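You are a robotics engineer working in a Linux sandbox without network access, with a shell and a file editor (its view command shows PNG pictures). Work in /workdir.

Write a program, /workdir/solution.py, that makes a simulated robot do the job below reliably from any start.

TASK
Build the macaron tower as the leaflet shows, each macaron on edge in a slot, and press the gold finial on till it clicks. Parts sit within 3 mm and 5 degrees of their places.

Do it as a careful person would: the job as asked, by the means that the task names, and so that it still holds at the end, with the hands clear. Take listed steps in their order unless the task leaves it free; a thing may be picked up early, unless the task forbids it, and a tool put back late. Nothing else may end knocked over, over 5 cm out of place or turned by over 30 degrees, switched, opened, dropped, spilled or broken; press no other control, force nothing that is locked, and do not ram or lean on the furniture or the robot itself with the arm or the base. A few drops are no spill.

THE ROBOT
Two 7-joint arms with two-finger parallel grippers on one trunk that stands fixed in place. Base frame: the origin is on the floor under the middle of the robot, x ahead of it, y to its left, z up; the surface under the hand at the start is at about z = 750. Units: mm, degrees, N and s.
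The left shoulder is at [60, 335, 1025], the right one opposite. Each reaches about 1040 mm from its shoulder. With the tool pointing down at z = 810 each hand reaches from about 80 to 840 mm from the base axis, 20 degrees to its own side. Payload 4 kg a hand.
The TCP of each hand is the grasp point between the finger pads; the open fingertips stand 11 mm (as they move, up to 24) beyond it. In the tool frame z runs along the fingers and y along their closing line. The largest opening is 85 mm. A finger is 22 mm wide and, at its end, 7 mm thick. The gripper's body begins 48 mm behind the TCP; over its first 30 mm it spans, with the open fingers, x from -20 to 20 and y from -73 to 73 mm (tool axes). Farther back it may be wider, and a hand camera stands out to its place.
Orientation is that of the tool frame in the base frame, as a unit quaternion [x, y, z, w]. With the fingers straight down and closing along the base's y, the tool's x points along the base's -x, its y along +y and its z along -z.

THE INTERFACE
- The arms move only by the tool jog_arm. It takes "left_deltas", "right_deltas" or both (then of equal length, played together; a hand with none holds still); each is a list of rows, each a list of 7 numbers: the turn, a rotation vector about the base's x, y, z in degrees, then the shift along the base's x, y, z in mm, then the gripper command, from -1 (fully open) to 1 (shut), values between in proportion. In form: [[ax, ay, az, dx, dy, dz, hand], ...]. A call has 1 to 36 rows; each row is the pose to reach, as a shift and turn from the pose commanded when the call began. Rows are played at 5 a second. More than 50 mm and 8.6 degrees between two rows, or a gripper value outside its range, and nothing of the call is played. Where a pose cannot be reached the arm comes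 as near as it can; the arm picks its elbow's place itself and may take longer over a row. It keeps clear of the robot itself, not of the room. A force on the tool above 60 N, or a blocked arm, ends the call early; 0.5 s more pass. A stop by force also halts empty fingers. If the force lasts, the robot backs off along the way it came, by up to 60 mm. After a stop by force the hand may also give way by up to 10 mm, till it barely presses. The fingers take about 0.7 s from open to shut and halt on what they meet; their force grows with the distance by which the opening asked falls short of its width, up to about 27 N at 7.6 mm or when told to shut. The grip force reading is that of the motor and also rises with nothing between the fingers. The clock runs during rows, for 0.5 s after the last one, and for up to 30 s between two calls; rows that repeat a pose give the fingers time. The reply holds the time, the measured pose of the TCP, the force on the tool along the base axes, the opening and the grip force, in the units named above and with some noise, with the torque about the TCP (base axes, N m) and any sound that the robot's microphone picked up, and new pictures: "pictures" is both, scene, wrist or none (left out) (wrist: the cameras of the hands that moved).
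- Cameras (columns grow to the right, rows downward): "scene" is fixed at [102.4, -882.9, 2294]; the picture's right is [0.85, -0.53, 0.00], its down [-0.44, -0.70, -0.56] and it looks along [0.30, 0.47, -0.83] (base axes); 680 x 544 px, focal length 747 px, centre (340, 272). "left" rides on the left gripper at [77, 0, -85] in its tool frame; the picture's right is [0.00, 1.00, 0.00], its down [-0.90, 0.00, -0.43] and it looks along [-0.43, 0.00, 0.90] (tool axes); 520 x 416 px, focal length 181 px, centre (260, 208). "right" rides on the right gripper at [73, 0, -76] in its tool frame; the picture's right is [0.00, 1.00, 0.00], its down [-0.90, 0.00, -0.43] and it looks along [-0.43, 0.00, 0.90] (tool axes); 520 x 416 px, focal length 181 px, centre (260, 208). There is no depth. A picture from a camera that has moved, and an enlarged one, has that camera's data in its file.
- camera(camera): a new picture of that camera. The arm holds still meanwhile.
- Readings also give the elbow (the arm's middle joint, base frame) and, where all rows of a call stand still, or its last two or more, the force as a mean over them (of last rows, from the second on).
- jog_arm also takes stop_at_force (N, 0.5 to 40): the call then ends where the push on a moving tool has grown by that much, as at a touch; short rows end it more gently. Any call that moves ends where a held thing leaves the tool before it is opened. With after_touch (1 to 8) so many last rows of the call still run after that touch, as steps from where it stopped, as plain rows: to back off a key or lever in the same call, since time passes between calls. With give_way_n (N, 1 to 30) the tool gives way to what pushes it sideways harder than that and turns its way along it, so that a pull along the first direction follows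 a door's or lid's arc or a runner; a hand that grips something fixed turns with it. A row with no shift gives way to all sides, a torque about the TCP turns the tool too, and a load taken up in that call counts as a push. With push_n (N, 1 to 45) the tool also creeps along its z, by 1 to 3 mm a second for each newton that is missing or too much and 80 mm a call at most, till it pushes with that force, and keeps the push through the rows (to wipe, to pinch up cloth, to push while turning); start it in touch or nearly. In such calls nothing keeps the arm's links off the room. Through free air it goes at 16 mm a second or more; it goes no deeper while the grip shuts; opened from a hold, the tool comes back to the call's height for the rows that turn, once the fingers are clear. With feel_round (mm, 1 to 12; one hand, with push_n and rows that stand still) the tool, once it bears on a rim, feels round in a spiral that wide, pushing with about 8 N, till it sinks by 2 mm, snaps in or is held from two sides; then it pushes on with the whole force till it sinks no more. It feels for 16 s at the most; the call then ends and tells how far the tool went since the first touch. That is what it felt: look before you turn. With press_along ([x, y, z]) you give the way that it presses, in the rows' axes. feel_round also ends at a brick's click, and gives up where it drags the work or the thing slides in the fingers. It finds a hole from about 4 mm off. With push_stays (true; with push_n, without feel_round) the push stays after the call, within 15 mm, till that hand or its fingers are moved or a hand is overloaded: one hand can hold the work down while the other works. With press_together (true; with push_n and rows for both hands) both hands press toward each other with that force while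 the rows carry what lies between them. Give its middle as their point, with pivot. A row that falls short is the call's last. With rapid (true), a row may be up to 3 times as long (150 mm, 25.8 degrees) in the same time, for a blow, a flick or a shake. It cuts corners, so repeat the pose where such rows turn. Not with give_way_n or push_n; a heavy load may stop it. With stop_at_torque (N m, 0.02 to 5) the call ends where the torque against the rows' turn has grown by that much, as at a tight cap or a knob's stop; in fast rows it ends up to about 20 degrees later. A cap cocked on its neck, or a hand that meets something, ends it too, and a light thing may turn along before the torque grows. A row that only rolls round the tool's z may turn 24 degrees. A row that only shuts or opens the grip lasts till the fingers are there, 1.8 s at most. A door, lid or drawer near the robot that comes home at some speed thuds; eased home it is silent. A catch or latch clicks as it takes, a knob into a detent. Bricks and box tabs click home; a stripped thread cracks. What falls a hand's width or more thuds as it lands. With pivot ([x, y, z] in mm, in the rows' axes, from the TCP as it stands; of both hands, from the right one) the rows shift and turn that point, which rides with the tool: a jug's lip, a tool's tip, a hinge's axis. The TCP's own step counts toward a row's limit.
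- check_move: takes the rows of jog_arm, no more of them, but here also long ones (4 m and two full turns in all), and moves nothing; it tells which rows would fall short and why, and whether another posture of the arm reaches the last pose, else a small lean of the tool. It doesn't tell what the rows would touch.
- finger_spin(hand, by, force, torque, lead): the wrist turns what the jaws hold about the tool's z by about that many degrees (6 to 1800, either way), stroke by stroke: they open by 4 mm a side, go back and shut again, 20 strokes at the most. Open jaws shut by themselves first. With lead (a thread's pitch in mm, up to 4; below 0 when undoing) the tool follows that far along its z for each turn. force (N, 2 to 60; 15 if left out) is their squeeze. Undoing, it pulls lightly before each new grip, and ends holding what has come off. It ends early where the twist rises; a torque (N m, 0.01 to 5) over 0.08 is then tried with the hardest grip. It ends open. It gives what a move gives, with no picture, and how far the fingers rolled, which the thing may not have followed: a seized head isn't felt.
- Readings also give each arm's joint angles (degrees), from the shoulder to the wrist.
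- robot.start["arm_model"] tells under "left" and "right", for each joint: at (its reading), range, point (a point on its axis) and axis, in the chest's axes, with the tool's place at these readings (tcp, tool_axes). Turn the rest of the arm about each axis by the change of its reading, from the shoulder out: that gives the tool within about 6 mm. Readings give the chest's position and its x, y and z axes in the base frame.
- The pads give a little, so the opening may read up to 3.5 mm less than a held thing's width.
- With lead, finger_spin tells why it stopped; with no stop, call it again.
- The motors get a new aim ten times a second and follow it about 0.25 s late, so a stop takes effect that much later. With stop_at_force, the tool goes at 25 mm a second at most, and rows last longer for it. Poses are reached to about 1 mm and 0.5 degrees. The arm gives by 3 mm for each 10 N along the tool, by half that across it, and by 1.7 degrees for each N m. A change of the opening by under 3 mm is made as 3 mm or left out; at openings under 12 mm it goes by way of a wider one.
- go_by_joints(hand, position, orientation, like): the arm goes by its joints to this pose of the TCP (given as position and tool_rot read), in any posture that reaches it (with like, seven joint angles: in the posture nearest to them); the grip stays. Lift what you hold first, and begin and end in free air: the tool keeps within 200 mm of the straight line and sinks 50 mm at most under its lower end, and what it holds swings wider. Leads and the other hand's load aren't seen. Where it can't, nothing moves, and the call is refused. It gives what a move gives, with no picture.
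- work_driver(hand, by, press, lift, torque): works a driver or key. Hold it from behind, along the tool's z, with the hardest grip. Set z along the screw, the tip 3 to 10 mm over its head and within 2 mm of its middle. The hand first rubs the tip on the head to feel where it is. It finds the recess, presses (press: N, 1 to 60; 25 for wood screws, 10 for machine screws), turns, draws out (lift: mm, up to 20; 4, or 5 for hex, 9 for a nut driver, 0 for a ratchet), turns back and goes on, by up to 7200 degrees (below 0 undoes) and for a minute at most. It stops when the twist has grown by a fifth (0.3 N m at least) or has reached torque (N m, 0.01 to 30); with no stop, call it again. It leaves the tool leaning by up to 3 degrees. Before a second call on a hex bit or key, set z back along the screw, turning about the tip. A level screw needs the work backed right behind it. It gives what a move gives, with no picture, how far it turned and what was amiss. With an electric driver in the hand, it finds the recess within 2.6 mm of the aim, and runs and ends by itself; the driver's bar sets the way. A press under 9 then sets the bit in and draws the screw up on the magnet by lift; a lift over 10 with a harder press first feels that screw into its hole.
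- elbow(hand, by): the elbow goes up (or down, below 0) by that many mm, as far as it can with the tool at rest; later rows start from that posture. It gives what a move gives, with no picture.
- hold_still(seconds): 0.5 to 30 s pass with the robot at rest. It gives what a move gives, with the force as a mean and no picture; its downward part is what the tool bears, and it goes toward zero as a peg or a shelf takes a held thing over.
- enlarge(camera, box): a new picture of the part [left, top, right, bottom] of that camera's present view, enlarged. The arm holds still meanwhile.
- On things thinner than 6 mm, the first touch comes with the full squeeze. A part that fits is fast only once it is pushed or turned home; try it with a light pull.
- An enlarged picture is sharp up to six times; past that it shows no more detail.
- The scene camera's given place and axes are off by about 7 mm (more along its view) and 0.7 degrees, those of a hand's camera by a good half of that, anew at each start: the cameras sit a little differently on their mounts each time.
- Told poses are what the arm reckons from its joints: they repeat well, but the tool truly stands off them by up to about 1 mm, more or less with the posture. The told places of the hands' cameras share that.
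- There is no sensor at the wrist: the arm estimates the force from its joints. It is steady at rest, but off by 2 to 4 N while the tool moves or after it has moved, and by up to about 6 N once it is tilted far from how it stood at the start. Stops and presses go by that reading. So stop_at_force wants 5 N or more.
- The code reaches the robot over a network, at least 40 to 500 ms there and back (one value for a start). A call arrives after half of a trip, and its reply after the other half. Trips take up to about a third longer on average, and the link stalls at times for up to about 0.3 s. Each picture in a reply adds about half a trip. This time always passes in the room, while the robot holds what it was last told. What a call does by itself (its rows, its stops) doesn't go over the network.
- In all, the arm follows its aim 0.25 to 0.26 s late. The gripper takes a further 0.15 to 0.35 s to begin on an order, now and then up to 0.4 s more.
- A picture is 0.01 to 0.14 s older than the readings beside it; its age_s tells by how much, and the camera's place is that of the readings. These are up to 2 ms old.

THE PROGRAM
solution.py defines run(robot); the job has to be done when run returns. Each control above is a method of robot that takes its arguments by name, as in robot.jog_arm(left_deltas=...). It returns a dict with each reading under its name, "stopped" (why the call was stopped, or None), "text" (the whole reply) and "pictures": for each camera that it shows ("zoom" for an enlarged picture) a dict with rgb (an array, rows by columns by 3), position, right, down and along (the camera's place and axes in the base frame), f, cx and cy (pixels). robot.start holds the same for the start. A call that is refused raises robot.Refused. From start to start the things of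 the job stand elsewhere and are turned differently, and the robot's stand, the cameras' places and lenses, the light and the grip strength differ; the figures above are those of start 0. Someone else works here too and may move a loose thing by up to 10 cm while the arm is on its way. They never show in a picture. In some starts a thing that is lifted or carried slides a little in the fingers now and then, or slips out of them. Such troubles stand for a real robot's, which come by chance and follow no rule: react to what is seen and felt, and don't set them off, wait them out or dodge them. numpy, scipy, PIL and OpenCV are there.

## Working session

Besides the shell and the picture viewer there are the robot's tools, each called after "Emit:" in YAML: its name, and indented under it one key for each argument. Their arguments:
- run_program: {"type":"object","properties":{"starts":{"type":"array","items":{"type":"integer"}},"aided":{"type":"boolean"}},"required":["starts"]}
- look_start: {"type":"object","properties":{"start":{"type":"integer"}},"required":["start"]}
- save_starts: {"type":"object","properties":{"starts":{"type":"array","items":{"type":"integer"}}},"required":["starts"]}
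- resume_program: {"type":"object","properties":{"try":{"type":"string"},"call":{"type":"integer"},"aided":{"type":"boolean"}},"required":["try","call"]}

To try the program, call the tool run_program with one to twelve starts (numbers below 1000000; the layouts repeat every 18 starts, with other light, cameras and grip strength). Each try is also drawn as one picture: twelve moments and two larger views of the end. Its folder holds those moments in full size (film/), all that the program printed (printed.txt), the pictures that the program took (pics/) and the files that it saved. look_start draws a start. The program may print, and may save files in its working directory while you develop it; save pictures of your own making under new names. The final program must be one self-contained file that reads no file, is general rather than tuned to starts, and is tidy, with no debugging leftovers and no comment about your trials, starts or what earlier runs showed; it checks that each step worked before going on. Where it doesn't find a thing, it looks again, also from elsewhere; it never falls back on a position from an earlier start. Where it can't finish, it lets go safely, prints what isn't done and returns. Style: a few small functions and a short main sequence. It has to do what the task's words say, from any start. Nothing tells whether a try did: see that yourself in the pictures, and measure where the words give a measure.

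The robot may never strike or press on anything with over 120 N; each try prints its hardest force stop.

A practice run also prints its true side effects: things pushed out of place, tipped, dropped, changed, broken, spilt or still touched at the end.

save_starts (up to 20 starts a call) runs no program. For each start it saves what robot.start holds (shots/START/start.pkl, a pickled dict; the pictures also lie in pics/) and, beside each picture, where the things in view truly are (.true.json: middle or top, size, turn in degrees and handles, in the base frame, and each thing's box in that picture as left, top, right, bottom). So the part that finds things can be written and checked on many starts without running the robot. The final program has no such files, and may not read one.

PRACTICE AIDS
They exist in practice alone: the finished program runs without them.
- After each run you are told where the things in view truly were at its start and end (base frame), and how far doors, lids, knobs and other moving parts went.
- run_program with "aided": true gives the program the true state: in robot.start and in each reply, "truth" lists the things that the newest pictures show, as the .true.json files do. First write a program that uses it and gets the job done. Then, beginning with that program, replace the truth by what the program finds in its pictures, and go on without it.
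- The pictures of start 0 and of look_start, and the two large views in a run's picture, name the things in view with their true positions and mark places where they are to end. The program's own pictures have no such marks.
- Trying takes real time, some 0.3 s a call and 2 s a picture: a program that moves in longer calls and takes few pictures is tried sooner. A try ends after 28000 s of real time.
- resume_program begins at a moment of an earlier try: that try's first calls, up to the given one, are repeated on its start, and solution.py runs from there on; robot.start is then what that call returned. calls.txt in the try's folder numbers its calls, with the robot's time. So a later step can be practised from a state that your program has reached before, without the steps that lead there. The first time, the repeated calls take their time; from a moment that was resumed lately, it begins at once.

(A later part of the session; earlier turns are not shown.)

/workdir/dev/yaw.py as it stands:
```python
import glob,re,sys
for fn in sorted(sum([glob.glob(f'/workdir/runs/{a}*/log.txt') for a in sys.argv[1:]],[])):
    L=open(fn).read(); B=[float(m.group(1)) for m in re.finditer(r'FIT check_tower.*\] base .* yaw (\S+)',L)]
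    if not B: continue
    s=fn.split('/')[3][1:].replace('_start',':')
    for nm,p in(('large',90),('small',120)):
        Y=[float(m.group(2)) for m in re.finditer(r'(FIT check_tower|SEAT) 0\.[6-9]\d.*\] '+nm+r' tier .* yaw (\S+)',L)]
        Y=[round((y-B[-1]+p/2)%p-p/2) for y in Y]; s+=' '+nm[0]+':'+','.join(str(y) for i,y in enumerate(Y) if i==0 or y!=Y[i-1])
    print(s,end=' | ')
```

```bash
cd /workdir; cat src/f_job.py; cat dev/hooks.py; cat dev/lg
```

```text
# ---------------------------------------------------------------- finding the parts

LOOKOUTS = [(540, 100, -90), (540, 370, -90), (600, -20, 0), (640, 330, 0), (430, 200, -140)]  # x, y outward, heading
CALIBRATION = [(-100, 15, 12, (45, 0, 160)), (100, 15, 12, (45, 0, 160)), (0, 30, 0, (20, 0, 160)),
               (0, 5, 0, (45, 90, 190)), (0, 5, 0, (45, -90, 190)), (0, 5, 0, (35, 0, 95))]  # heading, tilt, lean, base in the tool frame


class Job:
    """What is known of the table."""

    def __init__(self, robot):
        self.arms = [Arm(robot, "left"), Arm(robot, "right")]
        self.refusal = robot.Refused
        self.tower, self.loose, self.racks = [], [], []
        self.taken = []  # the parts as they stood when they were picked up
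        self.finished = False

    def top_plate(self):
        return [part for part in self.tower if part.kind.slots][-1]

    def part_in(self, seat):
        """The part of the tower that sits in this seat of the top plate, or None."""
        place = (self.top_plate().pose @ seat)[:3, 3]
        return next((part for part in self.tower if np.linalg.norm(part.pose[:3, 3] - place) < 9), None)

    def to_do(self):
        """The kinds of the parts that the tower still lacks, in the leaflet's order."""
        kinds = list(LEAFLET)
        for part in self.tower:
            kinds.remove(part.kind)
        return kinds

    def relief(self):
        racked = [part.pose for part in self.loose + self.taken if part.kind in MACARONS
                  and abs(part.pose[2, 2]) < .1 and abs(part.pose[2, 3] - TABLE - RACK - SEAT) < 3]
        slots = [shift(pose[:3, 3] - (SEAT - 2) * Z) @ turn(Z, twist(Y, pose[:3, 2], Z)) for pose in racked]
        return Relief(self.tower + self.loose, self.racks, slots)

    def safe_height(self):
        return max([TABLE + 70] + [part.bodies()[-1][:, 2].max() for part in self.tower]) + 115

    def missing(self, kind):
        return self.to_do().count(kind) > sum(part.kind is kind for part in self.loose)

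    def park(self, arm):
        pose = pointing(arm.mirror * [370, 370, TABLE + 330], 0)
        if np.linalg.norm(offset(arm.pose, pose)) > 10:
            arm.travel(pose, self.safe_height())

    def go(self, arm, pose):
        self.park(next(other for other in self.arms if other is not arm))
        pose = arm.within_reach(pose)
        for stop in plan_carry(arm, pose, self.relief(), self.safe_height()) if arm.held else []:
            if not arm.is_at(stop):
                arm.jog(stop)
        if not arm.is_at(pose):
            arm.travel(pose, self.safe_height())


def find_plate(arm, wide, kind, height, leeway=1, heading=0, aslant=False):
    guess = Part(kind, shift(likeliest_ring(wide, kind, height)) @ turn(Z, heading))
    part, share = locate(arm.look_at(guess), spun(guess), (10, 10, leeway, .1, .1, 15), aslant)
    return part if share > .55 else None


def floor_under(job, kind, view, point):
    """How high above the table a part stands that shows at this point: on a plate of the tower, in a rack, or not at all."""
    for plate in [part for part in job.tower if part.kind.slots][::-1]:
        if np.linalg.norm(view.behind(point, plate.pose[2, 3] + 15)[:2] - plate.pose[:2, 3]) < plate.kind.ring - 5:
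            return plate.pose[2, 3] - TABLE
    in_rack = any(cv2.pointPolygonTest(np.float32(outline[:, :2]), tuple(point[:2]), True) > -15 for outline in job.racks)
    return RACK if in_rack and kind in MACARONS else 0


def identify(job, arm, wide, colour, point, aslant):
    """The part that shows as a blob of this colour at this point, or None."""
    guesses = []
    for kind in {kind for kind in LEAFLET if kind.colour == colour}:
        for tilt, height in kind.stances:
            height += floor_under(job, kind, wide, point)
            for heading in range(0, 180 if kind in MACARONS else 360, 45) if tilt else [0]:
                guesses.append(Part(kind, resting(kind, (tilt, height), wide.behind(point, TABLE + height), heading)))
    view = arm.look_at(guesses[0])
    part, share = locate(view, guesses, AT_REST, aslant)
    return part if share > .5 and stands_out(view, part) else None


def take_stock(job, arm, aslant):
    """Adds what the arm's camera shows to the loose parts."""
    def known():
        return np.array([part.grip_point() for part in job.tower + job.loose])
    wide = arm.look()
    job.racks += find_racks(wide)
    for kind in (LARGE, SMALL):
        part = job.missing(kind) and find_plate(arm, wide, kind, TABLE + kind.stances[0][1] - kind.grip, aslant=aslant)
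        if part:
            job.loose.append(part)
    for colour in ("purple", "teal", "white", "gold"):
        for point in blobs(wide, colour)[:10]:
            apart = np.linalg.norm(wide.project(known()) - wide.project(point), axis=1) * wide.depth(known()) / wide.focal
            if apart.min() > 20 and any(job.missing(kind) for kind in LEAFLET if kind.colour == colour):
                part = identify(job, arm, wide, colour, point, aslant)
                if part and job.missing(part.kind) and np.linalg.norm(known() - part.grip_point(), axis=1).min() > 22:
                    job.loose.append(part)


def survey(job):
    """Finds the loose parts afresh. If the first lookouts don't show them all, it searches from more, and for tumbled ones too."""
    job.loose, job.racks = [], []
    for lookouts, aslant in (LOOKOUTS[:2], False), (LOOKOUTS, True):
        for arm in job.arms:
            for x, y, heading in lookouts:
                if not aslant or any(job.missing(kind) for kind in LEAFLET):
                    job.go(arm, pointing(arm.mirror * [x, y, TABLE + 320], heading * arm.mirror[1]))
                    take_stock(job, arm, aslant)


def look_closer(job, part):
    """Corrects the pose of a loose part from as near as the hand can safely come."""
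    point = part.grip_point()
    arm = job.arms[int(point[1] < 0)]
    pose = arm.within_reach(pointing(point + [-45, 0, 100], 0))
    job.go(arm, shift(max(30 - job.relief().headroom(pose, arm.gap), 0) * Z) @ pose)
    found = identify(job, arm, arm.look(), part.kind.colour, point, aslant=True)
    if found:
        part.kind, part.pose = found.kind, found.pose


def find_base(job, arm):
    """Takes the table's colour as grey, then finds the base."""
    for x, y, heading in LOOKOUTS:
        job.go(arm, pointing(arm.mirror * [x, y - 60, TABLE + 320], heading * arm.mirror[1]))
        arm.grey = np.ones(3, np.float32)
        wide = arm.look()
        pixels = wide.project(box((400, 850), (-400, 400), (TABLE, TABLE), 10))
        columns, rows = np.int32(pixels[wide.sample("clear", pixels) > .5]).T
        arm.grey = np.median(wide.rgb[rows, columns], 0)
        base = find_plate(arm, arm.view(arm.picture), BASE, TABLE + BASE.stances[0][1] - BASE.grip, 20)
        if base:
            return base
    raise Trouble("the base is not to be seen")


def calibrate(job, arm):
    """Works out how the camera sits on the hand by looking at the base from several sides.
    Gives the base, with its x at the slot that faces the robot."""
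    base, sights = find_base(job, arm), []
    middle = resting(BASE, BASE.stances[0], base.pose[:3, 3], 0)[:3, 3]
    bearing = twist(X, (middle - arm.shoulder) * [1, 1, 0], Z)
    for heading, tilt, lean, seen_at in CALIBRATION:
        attitude = turn(Z, bearing) @ turn(Y, -tilt) @ pointing([0, 0, 0], heading * arm.mirror[1], lean)
        job.go(arm, shift(middle) @ attitude @ shift(-np.array(seen_at)))
        found = find_plate(arm, arm.look(), BASE, middle[2], 20)
        if not found or np.linalg.norm(found.pose[:2, 3] - base.pose[:2, 3]) > 30:
            raise Trouble("the base is no longer where it was")
        view = arm.look_at(found)
        matched = match(view, BASE, found.pose, 2)
        sights.append((view, view.pose, shift(middle) @ turn(Z, twist(X, found.pose[:3, 0], Z)), [column[matched[0][:, 2] == 0] for column in matched]))

    def errors(by):
        for view, mount, _, _ in sights:
            view.pose = mount @ nudged(np.eye(4), by[:6])
        return np.concatenate([misses(view, shift(by[6:]) @ pose, matched) for view, _, pose, matched in sights])
    by = np.zeros(9)
    for tolerance in (10, 3, 1):
        by = solve(errors, by, (20, 20, 20, 3, 3, 3, 30, 30, .01), tolerance)
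    if np.mean(abs(errors(by)) < 1.5) < .8:
        raise Trouble("the views of the base don't agree")
    arm.eye = arm.eye @ nudged(np.eye(4), by[:6])
    arm.look()
    guess = Part(BASE, shift(middle + by[6:]))
    base, _ = best_fit(arm.look_at(guess), spun(guess), (1, 1, .1, .1, .1, 15))
    return Part(BASE, min(base.pose @ look_alikes(BASE), key=lambda pose: pose[0, 0]))


def seats_for(job, kind):
    """Where parts of this kind belong, in the frame of the top plate. The tiers' first slots line up with the base's."""
    top = job.top_plate()
    if kind in MACARONS:
        return slot_frames(top.kind) @ shift(SEAT * Z) @ turn(X, 90)
    if kind.slots:
        return [shift(STOREY * Z) @ turn(Z, twist(top.pose[:3, 0], job.tower[0].pose[:3, 0], Z))]
    return [shift(HUB * Z)]


def free_seats(job, kind):
    return [seat for seat in seats_for(job, kind) if not job.part_in(seat)]


def check_seat(job, arm, kind, seat):
    """Adds a part to the tower if the arm's last picture shows it well set in this seat; tells whether it does."""
    goal = job.top_plate().pose @ seat
    found, share = best_fit(arm.look_at(Part(kind, goal)), spun(Part(kind, goal)), JUST_SET)
    tolerance = 13 if kind.colour == "gold" else 6  # gloss blurs an outline
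    upright = dot(found.pose[:3, 2], goal[:3, 2]) > np.cos(np.radians(tolerance))
    well_set = share > .48 and upright and np.linalg.norm(found.grip_point() - apply(goal, kind.grip * Z)) < 5
    if well_set:
        job.tower.append(Part(kind, goal @ turn(Z, twist(goal[:3, 0], found.pose[:3, 0], Z) if kind.slots else 0)))
    return well_set


def review_tower(job):
    """Looks whether the next part has come to sit in its seat after all, and whether a macaron has left one."""
    middle = job.top_plate().pose[:3, 3]
    arm = job.arms[int(middle[1] < 0)]
    job.go(arm, pointing([*middle[:2], middle[2] + 220], 0))
    arm.look()
    for kind in job.to_do()[:1]:
        for seat in free_seats(job, kind):
            check_seat(job, arm, kind, seat)
    check_tower(job, arm)
    for seat in seats_for(job, PURPLE):
        part = job.part_in(seat)
        if part:
            job.tower.remove(part)
            check_seat(job, arm, part.kind, seat)


def check_tower(job, arm):
    """Measures the top plate anew and lets the rest of the tower follow it; tells whether it was where expected."""
    top, wide = job.top_plate(), arm.look()
    laden = replace(top.kind, slots=[part and part.kind for part in map(job.part_in, seats_for(job, PURPLE))])
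    pose, share = fit(arm.look_at(top), laden, top.pose, (3, 3, .3, .1, .1, 2))
    if share < .42:
        found = find_plate(arm, wide, laden, top.pose[2, 3], heading=twist(X, top.pose[:3, 0], Z))
        if not found:
            raise Trouble("the tower is not where it was")
        pose = found.pose
    moved, slid = pose @ inverse(top.pose), shift((pose - top.pose)[:3, 3])
    for level, part in enumerate(job.tower):
        part.pose = (moved if share < .42 or level >= job.tower.index(top) else slid) @ part.pose
    return share >= .42


# ---------------------------------------------------------------- moving the parts

ASIDES = np.r_[[[0, 0, 0]], circle(2, 0, 4), circle(3.3, 0, 8)[1::2]]  # where to try when a part does not go in


def table_poses(job, kind, stance):
    """Poses at a free spot from which a part is easily taken again."""
    spot = job.relief().free_spot(70 + kind.ring / 2)
    return np.vstack([resting(kind, stance, spot, heading) @ look_alikes(kind)[::1 if kind.slots else 2] for heading in range(120, 241, 20)])


def choose(job, kind, seats):
    """Shares the parts out among the seats and plans the easiest move; failing that, a move to a better spot."""
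    relief, parts = job.relief(), [part for part in job.loose if part.kind is kind]
    in_the_way = [part for part in parts if np.linalg.norm((part.pose - job.tower[0].pose)[:2, 3]) < BASE.ring]
    parts = in_the_way or parts
    def best(part, goals):
        return min((plan_move(arm, part, goals, relief) for arm in job.arms), key=lambda plan: plan.cost)
    plans = [[best(part, job.top_plate().pose @ seat @ look_alikes(kind)) for seat in seats] for part in parts]
    costs = np.reshape([[min(plan.cost, 1e3) for plan in row] for row in plans], (len(parts), len(seats)))
    for row, seat in sorted(zip(*linear_sum_assignment(costs)), key=lambda pair: costs[pair]):
        if np.isfinite(plans[row][seat].cost):
            plans[row][seat].seat = seat
            return plans[row][seat]
    for stance in kind.stances:
        for part in parts:
            plan = best(part, table_poses(job, kind, stance))
            if np.isfinite(plan.cost):
                return plan
    raise Trouble(f"no {kind.name} is in sight and within reach")


def lower(arm, tool, force=8):
    """Feels its way down to a tool pose; gives how far above it the hand was stopped."""
    if not arm.jog(shift(17 * Z) @ tool, stop_at_force=9):
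        arm.jog(tool, step=2, stop_at_force=force)
    return arm.pose[2, 3] - tool[2, 3]


def lift(job, arm, part):
    """Lifts a part that the fingers have shut on; one that lies under a tier is drawn out first."""
    points = np.vstack(part.bodies())
    nearest = np.linalg.norm(points[:, :2] - job.tower[0].pose[:2, 3], axis=1).min()
    if any(other.pose[2, 3] > points[:, 2].max() and nearest < other.kind.ring + 4 for other in job.tower):
        outward = unit((part.grip_point() - job.tower[0].pose[:3, 3]) * [1, 1, 0])
        arm.jog(shift(10 * Z + (LARGE.ring + 10 - nearest) * outward) @ arm.pose, step=6)
    arm.jog(shift(45 * Z) @ arm.pose, step=12)


def pick(job, plan):
    """Takes a part, and tells whether it did: one that is turned otherwise than thought is left for a new plan."""
    arm, part, kind = plan.arm, plan.part, plan.part.kind
    job.go(arm, shift(20 * Z) @ part.pose @ plan.grasp @ shift((-110 if kind.slots else -55) * Z))
    arm.fingers(plan.width + SLACK)
    arm.look()
    found, share = locate(arm.look_at(part), spun(part), aslant=True)
    if share < .5:
        raise Trouble(f"the {kind.name} is not where it was")
    surprise, part.pose = offset(part.pose, found.pose), found.pose
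    if np.linalg.norm(surprise[3:]) > 15:
        return False
    arm.jog(shift(40 * Z) @ part.pose @ plan.grasp)
    if lower(arm, part.pose @ plan.grasp) > 2.5:
        raise Trouble(f"the fingers met something on the way to the {kind.name}")
    if not arm.grip(kind, plan.width):
        arm.fingers(plan.width + SLACK)
        raise Trouble(f"the fingers missed the {kind.name}")
    job.loose.remove(part)
    job.taken.append(part)
    arm.held = Part(kind, inverse(arm.pose) @ part.pose)
    lift(job, arm, part)
    arm.check_grip()
    return True


def let_go(arm):
    arm.held = None
    arm.fingers(arm.gap + SLACK - 2)
    arm.jog(shift(45 * Z) @ arm.pose, step=12)


def put_on_table(job, arm):
    """Sets the held part down at a free spot: in a stance that suits it, or else as it hangs in the fingers."""
    kind, relief = arm.held.kind, job.relief()
    for stance in kind.stances:
        goals = table_poses(job, kind, stance)
        index = plan_delivery(arm, goals, relief)
        if index is not None:
            goal = goals[index]
            break
    else:
        hanging = Part(kind, pointing(goals[0, :3, 3], 0) @ arm.held.pose)
        goal = shift((TABLE - np.vstack(hanging.bodies())[:, 2].min()) * Z) @ hanging.pose
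    job.go(arm, shift(60 * Z) @ goal @ inverse(arm.held.pose))
    if not arm.check_grip():
        return put_on_table(job, arm)
    lower(arm, goal @ inverse(arm.held.pose))
    let_go(arm)
    job.loose.append(Part(kind, goal))


def tower_outlook(job, tool, kind):
    """A pose, turned like this one, from which the camera sees the top plate past a held part."""
    pose = frame(tool[:3, :3], job.top_plate().pose[:3, 3]) @ shift([-125, 0, -180] if kind.slots else [-45, 0, -150])
    return raised(pose, tool[2, 3] + 50)


def press_home(job):
    """Presses the finial down with the shut fingertips until it clicks."""
    top = apply(job.top_plate().pose, (HUB + FINIAL.grip + FINIAL.width / 2) * Z)
    tools = [pointing(top, heading, lean) @ shift([min(lean, 9), 0, -finger_tip(0)])
             for heading in range(-90, 91, 15) for lean in (0, 10, 20, 30, 40)]
    arm, tool = min(((arm, tool) for arm in job.arms for tool in tools), key=lambda pair: effort(*pair))
    job.go(arm, shift(35 * Z) @ tool)
    arm.fingers(0)
    if abs(lower(arm, shift(-8 * Z) @ tool) - 9) > 6:
        raise Trouble("the finial is not where it was")
    for force in (18, 26, 34, 42):
        if not any(arm.clicked for arm in job.arms):
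            arm.stay(8, push_n=force, press_along=[0, 0, -1])
    arm.jog(shift(45 * Z) @ arm.pose)
    if not any(arm.clicked for arm in job.arms):
        raise Trouble("the finial did not click")
    job.finished = True


def put_on_tower(job, arm, seat):
    """Sets the held part into a seat; tells whether the arm could do so the way it holds the part."""
    kind = arm.held.kind
    index = plan_delivery(arm, job.top_plate().pose @ seat @ look_alikes(kind), job.relief())
    if index is None:
        return False
    def tool():
        return job.top_plate().pose @ seat @ look_alikes(kind)[index] @ inverse(arm.held.pose)
    job.go(arm, tower_outlook(job, tool(), kind))
    if not (check_tower(job, arm) and arm.check_grip()):
        return put_on_tower(job, arm, seat)
    arm.jog(arm.within_reach(shift((50 if kind in MACARONS else 28) * Z) @ tool()))
    for aside in ASIDES:
        arm.jog(shift(28 * Z) @ tool())
        if not arm.check_grip():
            return put_on_tower(job, arm, seat)
        spare = np.clip(1.5 - job.relief().headroom(tool(), arm.gap), 1, kind.drop + 2) if kind.drop else -.5
        went_in = lower(arm, shift(aside + spare * Z) @ tool(), 8 if kind in MACARONS else 14) < 3
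        if went_in and (kind is not FINIAL or arm.check_grip()):  # the ball may turn in the fingers and slide past the peg
            outlook = tower_outlook(job, arm.pose, PURPLE)
            let_go(arm)
            arm.jog(arm.within_reach(shift(30 * Z) @ outlook))
            arm.look()
            if not check_seat(job, arm, kind, seat) or kind in MACARONS and not check_tower(job, arm):
                raise Trouble(f"the {kind.name} is not in its place")
            return True
        arm.jog(shift(20 * Z) @ arm.pose)
    return False


def add_part(job, kind):
    """Fills a free seat with a part of this kind, if need be by way of the table and a new grip."""
    seats = free_seats(job, kind)
    for _ in range(5):
        plan = choose(job, kind, seats)
        if pick(job, plan):
            if put_on_tower(job, plan.arm, seats[plan.seat]):
                return
            put_on_table(job, plan.arm)
    raise Trouble(f"the {kind.name} does not go in")


def next_step(job):
    last = job.tower[-1]
    tries = sum(part.kind is last.kind for part in job.taken)
    if last.kind.slots and abs(twist(job.tower[0].pose[:3, 0], last.pose[:3, 0], Z)) > 1.5 + tries:
        job.loose.append(job.tower.pop())  # a tier that sits askew is set once more
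    if job.to_do():
        add_part(job, job.to_do()[0])
    else:
        press_home(job)


def empty_hands(job):
    for arm in job.arms:
        if arm.held:
            put_on_table(job, arm)
        elif arm.squeeze > 1 and arm.opening:
            let_go(arm)


def start_afresh(job):
    """Puts down what the hands hold and looks at everything again."""
    empty_hands(job)
    review_tower(job)
    survey(job)
    for part in job.loose:
        if part.kind in job.to_do()[:1] and not part.kind.slots:
            look_closer(job, part)


def persist(job, step, *arguments):
    """Does a step, and after a mishap does it over."""
    for attempt in range(7):
        try:
            if attempt and step is next_step:
                start_afresh(job)
            return step(job, *arguments)
        except (Trouble, job.refusal) as trouble:
            print(f"Trying again: {trouble}.")
            reason = trouble
    raise Trouble(reason)


def run(robot):
    job = Job(robot)
    try:
        for arm in job.arms:
            job.tower = [persist(job, calibrate, arm)]
        persist(job, survey)
        while not job.finished:
            persist(job, next_step)
        print("The tower is built.")
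    except Trouble as trouble:
        left = [f"set the {kind.name}" for kind in job.to_do()] + ["press the finial home"]
        print(f"Stopped: {trouble}. Not done: {', '.join(left)}.")
    try:
        persist(job, empty_hands)
        for arm in job.arms:
            persist(job, Job.park, arm)
    except Trouble as trouble:
        print(f"The hands are not clear: {trouble}.")




# ======== practice hooks ========
import sys as _sys, time as _time, pickle as _pickle, traceback as _tb, os as _os
np.set_printoptions(suppress=True,precision=1,linewidth=220)
_S={'n':0,'t':0,'truth':[],'robot':None,'fits':[],'pic':None}
def _log(*a):
    with open('log.txt','a') as f: print(f"{_S['t']:.0f}s #{_S['n']}",*a,file=f)
def _true(kind,p):
    T=[t for t in _S['truth'] if kind.name in t['name']]
    return min(T,key=lambda t:np.linalg.norm(np.array(t['centre'])-p)) if T else None
def _mid(kind,pose):
    z={'base':9.4,'large tier':14.4,'small tier':14.4,'column':26.5,'finial':29}.get(kind.name,0); return apply(pose,z*Z)
def _cmp(kind,pose):
    p=_mid(kind,pose); t=_true(kind,p); ax=pose[:3,2]
    s=f"{kind.name} {p} tilt {np.degrees(np.arccos(min(1,ax[2]))):.1f} az {np.degrees(np.arctan2(ax[1],ax[0])):.0f}"+(f" yaw {np.degrees(np.arctan2(pose[1,0],pose[0,0])):.1f}" if kind.slots else '')
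    if t:
        s+=f" | err {p-t['centre']} tyaw {t['yaw']} ttilt {t['tilt']}"
        if kind.slots: m=360/len(kind.slots); s+=f" dyaw {(np.degrees(np.arctan2(pose[1,0],pose[0,0]))-t['yaw']+90+m/2)%m-m/2:.1f}"
    return s
class _Robot:
    def __init__(s,r): s._r=r; s.start=r.start; s.Refused=r.Refused
    def __getattr__(s,name):
        def call(**k):
            _S['n']+=1
            try: r=getattr(s._r,name)(**k)
            except s.Refused as e: _log('REFUSED',name,e,{a:np.round(b) for a,b in k.items() if a in('position','like')}); raise
            _S['t']=r.get('t',_S['t'])
            if name in('camera','enlarge'):
                if name=='camera': _S['truth']=list(r.get('truth',[]))
                else: _S['truth']=_S['truth']+list(r.get('truth',[]))
            else:
                side=k.get('hand') or ('left' if 'left_deltas' in k else 'right')
                extra={a:v for a,v in r.items() if not a.startswith(('left','right','chest')) and a not in('t','text','truth','pictures','stopped')}
                _log('   ',name[:3],side[0],np.array(r[side+'_position']),'F',r[side+'_wrist_force'],'gap',r[side+'_finger_gap'],r[side+'_grip_force'],'q',np.round(r[side+'_joint angles']).astype(int),'elb',int(r[side+'_elbow'][1]),k.get('stop_at_force',''),r['stopped'] or '',extra or '',[l for l in r['text'].split('\n') if any(w in l for w in('click','thud','sound','crack'))] or '')
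            return r
        return call
_view=Arm.view
def _view2(self,picture,masked=True):
    v=_view(self,picture,masked); v.src=dict(picture={k:x for k,x in picture.items() if k!='rgb'},eye=self.eye,grey=self.grey,tool=self.pose,gap=self.gap,side=self.side,n=_S['n'],held=self.held and (self.held.kind.name,self.held.pose),masked=masked); return v
Arm.view=_view2
_look=Arm.look
def _look2(self):
    v=_look(self); _S['fits'].append(dict(who='wide',caller=_sys._getframe(1).f_code.co_name,truth=list(_S['truth']),**v.src)); return v
Arm.look=_look2
_fit=fit
def fit(view,kind,pose,spreads,axes=np.eye(4)):
    out=_fit(view,kind,pose,spreads,axes); who=_sys._getframe(1).f_code.co_name
    if who not in('best_fit','<listcomp>'):
        d=offset(inverse(axes)@pose@shift(kind.grip*Z),inverse(axes)@out[0]@shift(kind.grip*Z))
        _log('FIT',who,f'{out[1]:.2f}',len(match(view,kind,out[0],2)[0]),'d',d,_cmp(kind,out[0]))
        _S['fits'].append(dict(who=who,kind=kind.name,guess=pose,pose=out[0],share=out[1],spreads=spreads,axes=axes,true=_true(kind,_mid(kind,out[0])),**view.src))
    return out
_best_fit=best_fit
def best_fit(view,guesses,spreads):
    part,share=_best_fit(view,guesses,spreads); _log('SEAT' if _sys._getframe(1).f_code.co_name=='check_seat' else 'SEE',f'{share:.2f}',len(match(view,part.kind,part.pose,2)[0]),_cmp(part.kind,part.pose))
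    _S['fits'].append(dict(who='see',kind=part.kind.name,guess=guesses[0].pose,pose=part.pose,share=share,spreads=spreads,axes=np.eye(4),true=_true(part.kind,_mid(part.kind,part.pose)),**view.src)); return part,share
def _wrap(name,show):
    f=globals()[name]
    def g(*a,**k):
        t=_time.process_time(); r=f(*a,**k); _log(name.upper(),show(r,*a),f'cpu {_time.process_time()-t:.1f}'); return r
    globals()[name]=g
def _tool(T): return f"lean {np.degrees(np.arccos(min(1,-T[2,2]))):.0f} camz {T[2,0]:.2f} head {np.degrees(np.arctan2(T[1,0],T[0,0])):.0f}"
_wrap('choose',lambda p,job,kind,seats:f"{kind.name} {p.arm.side} cost {p.cost:.2f} seat {p.seat} at {p.part.grip_point()} {_tool(p.part.pose@p.grasp)} width {p.width} depth {finger_tip(p.width)-(inverse(p.grasp)@np.r_[0,0,kind.grip,1])[2]:.1f}")
_wrap('plan_delivery',lambda i,arm,goals,relief:None if i is None else _tool(goals[i]@inverse(arm.held.pose)))
_wrap('plan_carry',lambda r,arm,pose,relief,c:f"{arm.held.kind.name[:6]} from {arm.pose[2,3]:.0f} "+(f"low {r[0][2,3]:.0f} {r[1][2,3]:.0f} stops {len(r)} turn {np.linalg.norm(offset(r[0],r[1])[3:]):.0f}" if r else 'HIGH')+f' safe {c:.0f}')
_wrap('calibrate',lambda b,job,arm:f"{offset(np.eye(4),arm.eye)} {_cmp(BASE,b.pose)}")
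_wrap('survey',lambda r,job:f"missing {[k.name for k in set(LEAFLET) if job.missing(k)]}")
_wrap('lower',lambda r,arm,tool,*a:f"short {r:.1f} off {offset(tool,arm.pose)}")
_solve=solve
def solve(errors,guess,spreads,tol):
    r=_solve(errors,guess,spreads,tol)
    if len(guess)==9 and tol==1: e=abs(errors(r)); _log('CALFIT',np.mean(e<1.5).round(2),np.mean(e<.5).round(2),len(e))
    return r
_init=Trouble.__init__
def _tinit(self,*a): _log('TROUBLE',*a); _init(self,*a)
Trouble.__init__=_tinit
_run=run
def run(robot):
    r=_Robot(robot)
    try: _run(r)
    except Exception: _log(_tb.format_exc()); _b.print('CRASH',_tb.format_exc()[-120:])
    finally: _pickle.dump(_S['fits'],open('fits.pkl','wb'))
import builtins as _b
def print(*a,**k):
    if 'file' in k: return _b.print(*a,**k)
    _log('PRINT',*a)
    if not str(a[0]).startswith('Trying'): _b.print(str(a[0])[:50])
#!/bin/bash
# lg run from to [m]
awk -v a=$2 -v b=$3 '{n=substr($2,2)+0} n>=a && n<=b' /workdir/runs/$1/log.txt | grep -v ' SEE ' | if [ -z "$4" ]; then grep -v '#[0-9]*     '; else cat; fi | sed -E 's/^[0-9]+s //; s/ +/ /g; s/ cpu [0-9.]+//; s/ q \[[^]]*\] elb -?[0-9]+//; s/ macaron//' | cut -c1-${W:-170}
```

```bash
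cd /workdir; W=190 dev/lg 037_start74 440 545 m | head -120
```

```text
#440 jog r [ 524.6 -239.4 847.3] F [-0.6, 1.8, -1.2] gap 26.0 3.1 
#442 FIT check_grip 0.86 58 d [-0.3 0.4 0.1 0.8 -1.1 0.5] teal [ 524.4 -239.4 825.2] tilt 89.2 az 57 | err [-0.6 0.6 0.2] tyaw -32.0 ttilt 90
#442 PLAN_DELIVERY lean 15 camz 0.26 head 76
#442 PLAN_CARRY teal m from 847 low 860 960 stops 3 turn 110 safe 983
#443 jog r [ 524.5 -239.4 859.9] F [-0.1, 1.2, -1.4] gap 26.0 3.1 
#444 jog r [672.7 -31.6 959.9] F [-0.4, 2.4, 0.2] gap 26.0 3.3 
#446 FIT check_tower 0.87 179 d [-1.7 -1.1 0.1 0. -0. -0.1] large tier [690.4 48.5 842. ] tilt 0.2 az -91 yaw 166.0 | err [-0.6 -0.5 0. ] tyaw -14.0 ttilt 0 dyaw -0.0
#448 FIT check_grip 0.89 61 d [ 0. -0. -0.3 -0. 0.6 0. ] teal [673.8 -25.9 939. ] tilt 90.0 az 166 | err [-0.2 -0.9 -0. ] tyaw 76.0 ttilt 90
#449 jog r [675.6 -9.7 918.9] F [-0.5, 1.8, -0.4] gap 26.0 3.1 
#450 jog r [676.1 -11.9 896.5] F [0.8, 1.6, -1.0] gap 26.0 2.7 
#452 FIT check_grip 0.83 60 d [ 0.8 -0.3 -0.6 -0.3 0.3 -0.5] teal [677.2 -5.3 876.1] tilt 90.7 az 166 | err [-0.8 -0.3 0.1] tyaw 76.0 ttilt 90
#453 jog r [676.4 -10.7 887.5] F [-0.9, 1.0, -0.6] gap 26.0 3.0 9 
#454 jog r [676.6 -10.9 869.6] F [-0.4, 3.4, -0.8] gap 26.0 2.7 8 
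#454 LOWER short -0.4 off [ 0.4 0.4 -0.4 0. 0.2 0.1]
#455 jog r [676.6 -10.9 869.7] F [-0.6, 3.4, -1.0] gap 38.5 0.0 
#456 jog r [675.9 -11.2 915. ] F [-1.7, 1.5, -1.4] gap 38.5 0.1 
#457 jog r [672. -31.4 990.9] F [-0.1, 2.8, -0.1] gap 38.5 0.0 
#459 SEAT 0.87 86 teal [676.9 -5.3 847.7] tilt 89.7 az 166 | err [-0.1 -0.3 -0.3] tyaw 76.0 ttilt 90
#461 FIT check_tower 0.90 181 d [-0. -0.1 -0.2 0. -0. 0. ] large tier [690.4 48.4 841.9] tilt 0.2 az -92 yaw 166.0 | err [-0.6 -0.6 -0.1] tyaw -14.0 ttilt 0 dyaw -0.0
#461 CHOOSE teal right cost 1.69 seat 0 at [ 618.1 -230.1 780. ] lean 0 camz 0.00 head -34 width 26 depth 1.3
#462 go_ r [ 618. -229.8 982.7] F [-1.0, 2.3, 0.2] gap 38.5 0.0 
#463 jog r [ 618.5 -230.2 877.3] F [-0.6, 2.9, -1.4] gap 38.5 0.0 
#464 jog r [ 618.5 -230.1 877.8] F [-0.7, 2.8, -1.3] gap 38.5 0.0 
#467 jog r [ 618. -230.6 842.2] F [0.4, 2.0, -0.4] gap 38.5 0.0 
#468 jog r [ 618.6 -229.4 819. ] F [-0.3, 1.2, -0.9] gap 38.5 0.1 9 
#469 jog r [ 618.9 -230.8 802.3] F [-1.1, 1.5, -0.6] gap 38.5 0.0 8 
#469 LOWER short -0.0 off [ 0.3 -0.6 -0. -0.1 0.1 -0.1]
#470 jog r [ 618.8 -230.9 802.3] F [-0.4, 2.6, -2.1] gap 28.4 0.2 
#471 jog r [ 618.8 -230.9 802.3] F [-0.3, 2.6, -2.1] gap 26.0 1.1 
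#472 jog r [ 618.8 -230.9 802.3] F [-0.3, 2.5, -1.9] gap 28.8 0.0 
#473 jog r [ 618.8 -230.9 802.3] F [-0.3, 2.6, -2.0] gap 26.0 2.6 
#474 jog r [ 619. -230.7 847.4] F [-0.9, 1.5, -1.3] gap 25.5 3.2 
#476 FIT check_grip 0.84 58 d [-0.4 0.6 0.4 1.1 0.2 0.8] teal [ 618.2 -230.3 824.7] tilt 88.9 az 56 | err [-0.8 -0.3 -0.3] tyaw -33.0 ttilt 90
#476 PLAN_DELIVERY lean 25 camz 0.42 head 77
#476 PLAN_CARRY teal m from 847 low 860 945 stops 3 turn 111 safe 983
#477 jog r [ 619. -230.9 860.2] F [-1.1, 0.8, -0.9] gap 25.5 3.2 
#478 jog r [663.8 -51.6 943.8] F [-0.6, 0.4, -1.6] gap 25.5 2.9 
#480 FIT check_tower 0.81 171 d [ 0. 0.6 -0. 0. 0. 0. ] large tier [690.4 49. 841.8] tilt 0.2 az -91 yaw 166.0 | err [-0.6 -0. -0.2] tyaw -14.0 ttilt 0 dyaw -0.0
#482 FIT check_grip 0.83 58 d [-0. -0.5 -0.5 -0.8 -0.4 -0.6] teal [665.9 -43.4 923.3] tilt 90.9 az 166 | err [-0.1 -0.4 0.3] tyaw 77.0 ttilt 89
#483 jog r [701.6 94. 918.6] F [-1.3, 1.0, -1.9] gap 25.5 3.1 
#484 jog r [701.9 93.6 896.7] F [-1.3, 3.0, -2.7] gap 25.5 2.7 
#486 FIT check_grip 0.85 60 d [ 0.4 -0.3 -0. -0.3 0.6 -0.2] teal [703.6 102.4 876.4] tilt 90.4 az 166 | err [-0.4 -0.6 0.4] tyaw 76.0 ttilt 90
#487 jog r [701.8 93.9 886.8] F [-1.4, 3.4, -1.1] gap 25.5 2.9 9 
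#488 jog r [702.1 93.8 870.8] F [0.9, 2.0, 0.1] gap 25.5 2.8 8 
#488 LOWER short 0.2 off [ 0.2 -0.1 0.2 0.1 0.2 0. ]
#489 jog r [702.1 93.8 870.9] F [1.0, 1.9, 0.2] gap 37.6 0.1 
#490 jog r [701.8 93.5 916.6] F [0.0, 1.8, -1.3] gap 37.6 0.0 
#491 jog r [666.2 -52.7 972.9] F [-1.9, 2.1, -0.6] gap 37.6 0.0 
#493 SEAT 0.85 91 teal [703.5 102.5 848.1] tilt 89.9 az -14 | err [-0.5 -0.5 0.1] tyaw 76.0 ttilt 90
#495 FIT check_tower 0.84 172 d [-0.1 -0.1 -0.1 0. 0. -0. ] large tier [690.3 48.8 841.7] tilt 0.2 az -90 yaw 166.0 | err [-0.7 -0.2 -0.3] tyaw -14.0 ttilt 0 dyaw -0.0
#495 CHOOSE column right cost 0.66 seat 0 at [ 401.2 -264.4 776. ] lean 25 camz -0.42 head -1 width 26 depth 10.0
#496 jog r [666.4 -52.6 983.2] F [-2.1, 1.6, -0.7] gap 37.6 0.1 
#497 go_ r [ 429.9 -264.4 982.8] F [2.3, 0.7, 0.7] gap 37.6 0.0 
#498 jog r [ 430.3 -264.6 858.5] F [-1.0, 1.3, 0.9] gap 37.6 0.0 
#499 jog r [ 430.4 -264.6 858.5] F [-1.0, 1.2, 0.9] gap 40.5 0.1 
#502 jog r [ 407.7 -265.7 828.1] F [-0.4, 1.8, 0.4] gap 40.5 0.1 
#503 jog r [ 407.9 -264.5 805.1] F [-0.8, 1.8, 0.7] gap 40.5 0.0 9 
#504 jog r [ 408.5 -264.8 789. ] F [0.4, 2.2, 1.6] gap 40.5 0.1 8 
#504 LOWER short 0.6 off [ 0.5 0.1 0.6 -0.2 0.1 0.3]
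#505 jog r [ 408.6 -264.7 789.1] F [0.6, 2.2, 1.6] gap 26.0 38.9 
#506 jog r [ 408.4 -264.8 834.3] F [-0.4, 1.1, -1.0] gap 26.0 40.0 
#508 FIT check_grip 0.91 58 d [-0.4 0.2 0.2 -0. 1.3 0. ] column [ 401.6 -264.9 821.7] tilt 1.3 az 177 | err [-0.4 -0.9 -0.3] tyaw -7.0 ttilt 0
#508 PLAN_DELIVERY lean 25 camz -0.43 head -99
#508 PLAN_CARRY column from 834 low 860 982 stops 3 turn 97 safe 983
#509 jog r [ 408. -264.7 859.8] F [1.7, 1.1, -0.8] gap 26.0 39.5 
#510 jog r [687.9 25.5 982.6] F [0.1, 3.2, -1.8] gap 26.0 38.8 
#512 FIT check_tower 0.70 171 d [ 0. 0. 0.2 0. -0. 0.2] large tier [690.3 48.9 841.9] tilt 0.3 az -91 yaw 166.1 | err [-0.7 -0.1 -0.1] tyaw -14.0 ttilt 0 dyaw 0.1
#514 FIT check_grip 0.88 59 d [ 0.5 0.1 -0.2 -0. 1.7 0. ] column [688.5 31.4 970. ] tilt 1.3 az 74 | err [-0.5 -0.6 0. ] tyaw -104.0 ttilt 0
#515 jog r [689. 42.5 914. ] F [-0.3, 2.2, -0.6] gap 26.0 39.4 
#516 jog r [690. 41.5 914.5] F [0.1, 1.4, -0.7] gap 26.0 39.4 
#518 FIT check_grip 0.85 60 d [-0. 0.2 -0.4 0.1 1.7 -0. ] column [690.6 47.7 902.3] tilt 1.7 az 89 | err [-0.4 -0.3 0.3] tyaw -104.0 ttilt 0
#519 jog r [689.7 42.7 903.1] F [-1.3, 2.3, -1.0] gap 26.0 39.2 9 
#520 jog r [689.8 42.2 887. ] F [0.8, 1.5, 0.5] gap 26.0 39.1 14 
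#520 LOWER short 0.9 off [ 0.3 -0.1 0.9 -0. 0.2 0.1]
#521 jog r [689.6 42.2 885.9] F [0.0, 1.7, -1.1] gap 38.5 0.0 
#522 jog r [689.3 42.3 931.1] F [-1.1, 2.3, -2.3] gap 38.5 0.1 
#523 jog r [ 687.9 25.1 1012.5] F [1.1, 1.8, -0.2] gap 38.5 0.0 
#525 SEAT 1.00 65 column [690.1 48.9 874. ] tilt 1.0 az 81 | err [ 0.1 -0.1 0. ] tyaw -104.0 ttilt 0
#525 CHOOSE small tier right cost 0.85 seat 0 at [ 853.4 -261.9 786.3] lean 25 camz 0.42 head 24 width 15 depth 7.8
#526 jog r [ 688. 26.1 1015. ] F [0.9, 1.8, -0.9] gap 38.5 0.2 
#527 go_ r [ 804.1 -283.2 1015.3] F [-1.1, 1.0, -1.1] gap 38.5 0.0 
#528 jog r [ 804.7 -283.2 920.2] F [-2.9, 1.9, -1.0] gap 38.5 0.1 
#529 jog r [ 804.9 -283.1 921. ] F [-3.1, 2.0, -0.5] gap 29.3 0.0 
#532 jog r [ 846.8 -263.9 840.6] F [0.0, 0.3, -1.7] gap 29.3 0.1 
#533 jog r [ 846.8 -264.1 817.7] F [-2.2, 2.7, 0.0] gap 29.3 0.0 9 
#534 jog r [ 846.8 -263.5 800.9] F [-1.0, 2.3, -0.5] gap 29.3 0.0 8 
#534 LOWER short -0.0 off [ 0. 0.2 -0. 0. -0. 0.2]
#535 jog r [ 846.8 -263.5 800.9] F [-1.0, 2.4, -0.4] gap 6.8 0.0 
#536 jog r [ 846.8 -263.5 800.9] F [-1.0, 2.4, -0.4] gap 28.8 0.0 
#536 TROUBLE the fingers missed the small tier
#536 PRINT Trying again: the fingers missed the small tier.
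#537 jog r [ 832.5 -263.6 1015.5] F [-2.0, 1.6, -0.7] gap 28.8 0.1 
#538 go_ r [ 369.8 -370.5 1080. ] F [0.0, 0.7, 0.5] gap 28.8 0.1 
#539 go_ l [ 630.1 75.1 1047.5] F [0.6, 1.2, -0.7] gap 37.6 0.1 
#541 SEAT 0.72 196 small tier [693.9 53. 903.2] tilt 5.5 az -114 yaw 146.9 | err [-122.1 381. 135.2] tyaw 151.0 ttilt 0 dyaw -34.1
#543 FIT check_tower 0.38 196 d [ 4.9 8.9 -0.1 0. -0. 0.7] small tier [695.2 57.5 905.8] tilt 0.3 az -92 yaw 147.5 | err [-120.8 385.5 137.8] tyaw 151.0 ttilt 0 dyaw -33.5
#544 TROUBLE the tower is not where it was
#544 PRINT Trying again: the tower is not where it was.
#545 go_ l [ 594.9 91.9 1111.6] F [0.2, 0.7, -0.1] gap 37.6 0.1 
```

```bash
cd /workdir; W=150 dev/lg 037_start74 545 810 | grep -v 'check_grip\|LOWER\|PLAN_' | head -50; grep -h REFUSED runs/037_start69/log.txt | cut -c1-260; grep -h PLAN_CARRY runs/037_*/log.txt | awk '{k=$4; r=($0~/HIGH/)?"HIGH":"low"; c[k" "r]++} END{for(x in c) print x, c[x]}' | sort
```

```text
#547 SEAT 0.09 89 white [659.2 65.7 911.7] tilt 90.2 az 59 | err [ 32.2 -194.3 131.7] tyaw 0.0 ttilt 90
#548 SEAT 0.11 90 white [690.7 9.7 911.2] tilt 90.6 az 176 | err [102.7 150.7 131.2] tyaw -33.0 ttilt 90
#549 SEAT 0.13 95 white [729.2 65.8 911.8] tilt 90.9 az -62 | err [ 102.2 -194.2 131.8] tyaw 0.0 ttilt 90
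#551 FIT check_tower 0.31 196 d [ 0.2 8.4 0.2 -0. -0. 0.6] small tier [690.5 57. 906.1] tilt 0.3 az -90 yaw 147.5 | err [-125.5 385. 138.1] tyaw 151.0
#592 SURVEY missing []
#608 CHOOSE small tier left cost 0.32 seat 0 at [688.8 58.5 929.9] lean 15 camz 0.26 head -37 width 15 depth 9.2
#614 CHOOSE small tier left cost 0.53 seat 0 at [695.5 50.3 929.8] lean 15 camz 0.26 head 22 width 15 depth 9.2
#618 CHOOSE small tier left cost 1.35 seat 0 at [700.4 58.7 926.2] lean 15 camz -0.26 head -145 width 15 depth 5.6
#622 TROUBLE the small tier is not where it was
#622 PRINT Trying again: the small tier is not where it was.
#625 SEAT 0.52 196 small tier [691.8 56.5 907.3] tilt 6.9 az -144 yaw 107.0 | err [-124.2 384.5 139.3] tyaw 151.0 ttilt 0 dyaw 46.0
#627 FIT check_tower 0.45 172 d [ 5. -3.1 0.1 -0. -0. -0. ] large tier [693.8 55.4 847.4] tilt 0.0 az 106 yaw 121.9 | err [2.8 6.4 5.4] tyaw -14.0 tti
#628 SEAT 0.00 87 teal [664.7 102.1 852.9] tilt 90.0 az 32 | err [-39.3 -0.9 4.9] tyaw 76.0 ttilt 90
#629 SEAT 0.00 87 teal [647.1 26.3 853. ] tilt 90.0 az 122 | err [ 7.1 -34.7 5. ] tyaw -14.0 ttilt 90
#630 SEAT 0.00 93 teal [722.9 8.7 853. ] tilt 90.0 az -148 | err [-19.1 -27.3 5. ] tyaw -14.0 ttilt 90
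#631 SEAT 0.00 93 teal [740.5 84.4 853. ] tilt 90.0 az -58 | err [ 36.5 -18.6 5. ] tyaw 76.0 ttilt 90
#687 SURVEY missing []
#708 CHOOSE teal left cost 1.21 seat 0 at [641.3 61.9 853. ] lean 0 camz 0.00 head -14 width 26 depth 3.3
#728 FIT check_tower 0.25 208 d [-2.3 -3.3 -0.3 0. -0. 3.7] large tier [691.5 52.1 847.1] tilt 0.0 az 138 yaw 125.6 | err [0.5 3.1 5.1] tyaw -14.0 tti
#733 FIT check_tower 0.73 204 d [-0.1 0.3 -0.5 0. -0. -0.2] large tier [692. 50. 842.3] tilt 0.0 az -108 yaw 76.2 | err [1. 1. 0.3] tyaw -14.0 ttilt 0
#746 SEAT 0.56 86 teal [707. 102.5 848.1] tilt 92.1 az -9 | err [2. 0.5 0.1] tyaw 74.0 ttilt 90
#748 FIT check_tower 0.75 199 d [-0.5 -0.5 -0.3 0. 0. -1.9] large tier [691.5 49.5 842. ] tilt 0.0 az -100 yaw 74.4 | err [1.5 1.5 0. ] tyaw -16.0 tti
#748 CHOOSE teal left cost 0.84 seat 0 at [743. 37.4 853. ] lean 15 camz 0.26 head -14 width 26 depth 6.0
#768 FIT check_tower 0.80 199 d [-0.8 -0.4 -0.1 0. -0. -1.4] large tier [690.8 49.1 842. ] tilt 0.1 az -102 yaw 73.0 | err [ 0.8 1.1 -0. ] tyaw -17.0 
#781 SEAT 0.67 86 teal [640.2 64.7 847.8] tilt 89.5 az 73 | err [ 1.2 0.7 -0.2] tyaw -17.0 ttilt 90
#783 FIT check_tower 0.78 190 d [ 0.3 0.1 -0. 0. -0. -0.2] large tier [691.1 49.1 841.9] tilt 0.1 az -105 yaw 72.8 | err [ 1.1 1.1 -0.1] tyaw -17.0 tt
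#783 CHOOSE teal right cost 2.50 seat 1 at [706. 103.4 853. ] lean 30 camz 0.50 head 77 width 26 depth -0.9
#800 TROUBLE the teal slipped out of the fingers
#800 PRINT Trying again: the teal slipped out of the fingers.
#805 SEAT 0.83 88 teal [675.3 -3.5 847.9] tilt 89.8 az 163 | err [ 1.3 0.5 -0.1] tyaw 73.0 ttilt 90
#806 SEAT 0.00 93 teal [743.6 32.9 847.5] tilt 90.1 az -107 | err [ 45.6 -47.1 -34.5] tyaw -100.0 ttilt 93
#808 FIT check_tower 0.88 181 d [ 0. 0.1 -0.1 0. -0. 0.5] large tier [691.1 49.3 841.8] tilt 0.1 az -105 yaw 73.3 | err [ 1.1 1.3 -0.2] tyaw -17.0 tti
#809 SEAT 0.53 88 teal [705.8 102.6 847.7] tilt 88.9 az -19 | err [ 0.8 0.6 -0.3] tyaw 73.0 ttilt 90
#810 SEAT 0.74 87 teal [640.4 64.6 847.5] tilt 89.2 az 73 | err [ 1.4 0.6 -0.5] tyaw -17.0 ttilt 90
819s #664 REFUSED go_by_joints it found no way there; nothing moved {'position': array([ 571., -433., 1047.]), 'like': array([-24.,  54.,   0.,  32., -25., 121., 134.])}
824s #666 REFUSED go_by_joints it found no way there; nothing moved {'position': array([ 571., -433., 1047.]), 'like': array([-24.,  54.,   0.,  32., -25., 121., 134.])}
826s #668 REFUSED go_by_joints it found no way there; nothing moved {'position': array([ 571., -433., 1047.]), 'like': array([-24.,  54.,   0.,  32., -25., 121., 134.])}
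column low 26
finial low 21
large HIGH 11
large low 1
purple low 60
small HIGH 6
small low 5
teal low 51
white low 33
```

```bash
cd /workdir; grep -h ' SEAT ' runs/03[57]_*/log.txt | grep tier | awk '{print $4}' | sort | uniq -c | tr '\n' ' '; echo; for r in runs/037_*; do grep -oh 'elb -\?[0-9]*' $r/log.txt | awk '{v=$2; if(v>m)m=v; if(v<n)n=v} END{printf "%s/%s ", m, n}'; done; echo; python3 dev/yaw.py 037 | cut -c1-160 | head -30
```

```text
      2 0.34       1 0.43       1 0.44       1 0.52       1 0.56       1 0.72       1 0.87       1 0.88       3 0.89       3 0.90      10 0.91       2 0.92       9 0.93      10 0.94       3 0.95       5 0.96       1 0.98 
368/-446 403/-352 370/-366 368/-364 396/-351 362/-570 399/-348 357/-403 351/-641 350/-581 373/-351 352/-424 
37:60 l:0,-1,0,-1 s:0,1 | 37:64 l:0,-1,0,-1 s:0,-1,0,-1 | 37:66 l:0,-1 s:0 | 37:67 l:0,1 s:0,1,0 | 37:68 l:0,-1,0,-1,0 s:1,2 | 37:69 l:0,-1 s:1 | 37:70 l:0,1 s:
```

```bash
cd /workdir; cat dev/ed.py; cat dev/build.sh; cat dev/mockall.sh; awk 'length>120{print FILENAME":"FNR": "length}' src/*.py | wc -l;  awk 'length>130{print FILENAME":"FNR": "length}' src/*.py; grep -h ' SEAT ' runs/0[23]*_*/log.txt | grep tier | awk '$4<0.87' | sed -E 's/ +/ /g' | cut -c1-170 | head -30
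```

```text
def sub(fn,a,b):
    fn='/workdir/'+fn
    s=open(fn).read(); assert s.count(a)==1,(fn,s.count(a),a); open(fn,'w').write(s.replace(a,b,1))
def fun(fn,name,new):
    """replace a top-level def/class"""
    import re
    fn='/workdir/'+fn; s=open(fn).read()
    m=re.search(r'^(def|class) '+name+r'\b.*?(?=^\S|\Z)',s,re.S|re.M); assert m,name
    new=new.strip('\n'); open(fn,'w').write(s[:m.start()]+(new+'\n\n\n' if new else '')+s[m.end():])
#!/bin/bash
cd /workdir; cat src/[a-z]_*.py > solution.py
if [ "$1" != final ]; then cat dev/hooks.py $@ >> solution.py; fi
python3 -c "import ast;ast.parse(open('solution.py').read())" && wc -l solution.py
#!/bin/bash
cd /workdir
for k in 0 1; do (mkdir -p tmp/m$k; sed "s#/workdir/tmp/mock#/workdir/tmp/m$k#g" dev/mock.py > tmp/m$k/mock.py; python3 tmp/m$k/mock.py $(seq $k 2 17) | grep -v "is built") & done; wait
34
src/b_parts.py:6: 145
src/b_parts.py:45: 136
src/b_parts.py:86: 131
src/d_arm.py:74: 131
src/f_job.py:5: 138
src/f_job.py:108: 131
src/f_job.py:158: 152
src/f_job.py:243: 141
421s #359 SEAT 0.43 208 large tier [636.1 -61.8 841.4] tilt 7.8 az 165 yaw -174.8 | err [-191.9 -377.8 73.4] tyaw -12.0 ttilt 0 dyaw 17.2
483s #425 SEAT 0.44 208 large tier [635.9 -61.4 841.3] tilt 7.9 az 162 yaw -173.6 | err [-192.1 -376.4 73.3] tyaw -13.0 ttilt 0 dyaw 19.4
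712s #460 SEAT 0.34 208 large tier [700.3 37.5 839. ] tilt 7.7 az -122 yaw -159.3 | err [ 182.3 -412.5 71. ] tyaw 12.0 ttilt 0 dyaw 8.7
534s #347 SEAT 0.34 208 large tier [648.1 -13.3 840.5] tilt 8.1 az -177 yaw 153.2 | err [-118.9 -265.3 72.5] tyaw -91.0 ttilt 0 dyaw -25.8
596s #541 SEAT 0.72 196 small tier [693.9 53. 903.2] tilt 5.5 az -114 yaw 146.9 | err [-122.1 381. 135.2] tyaw 151.0 ttilt 0 dyaw -34.1
681s #625 SEAT 0.52 196 small tier [691.8 56.5 907.3] tilt 6.9 az -144 yaw 107.0 | err [-124.2 384.5 139.3] tyaw 151.0 ttilt 0 dyaw 46.0
788s #688 SEAT 0.56 196 small tier [637.5 -61.4 904.1] tilt 5.8 az 169 yaw 175.8 | err [ -4.5 288.6 136.1] tyaw 78.0 ttilt 0 dyaw -52.2
```

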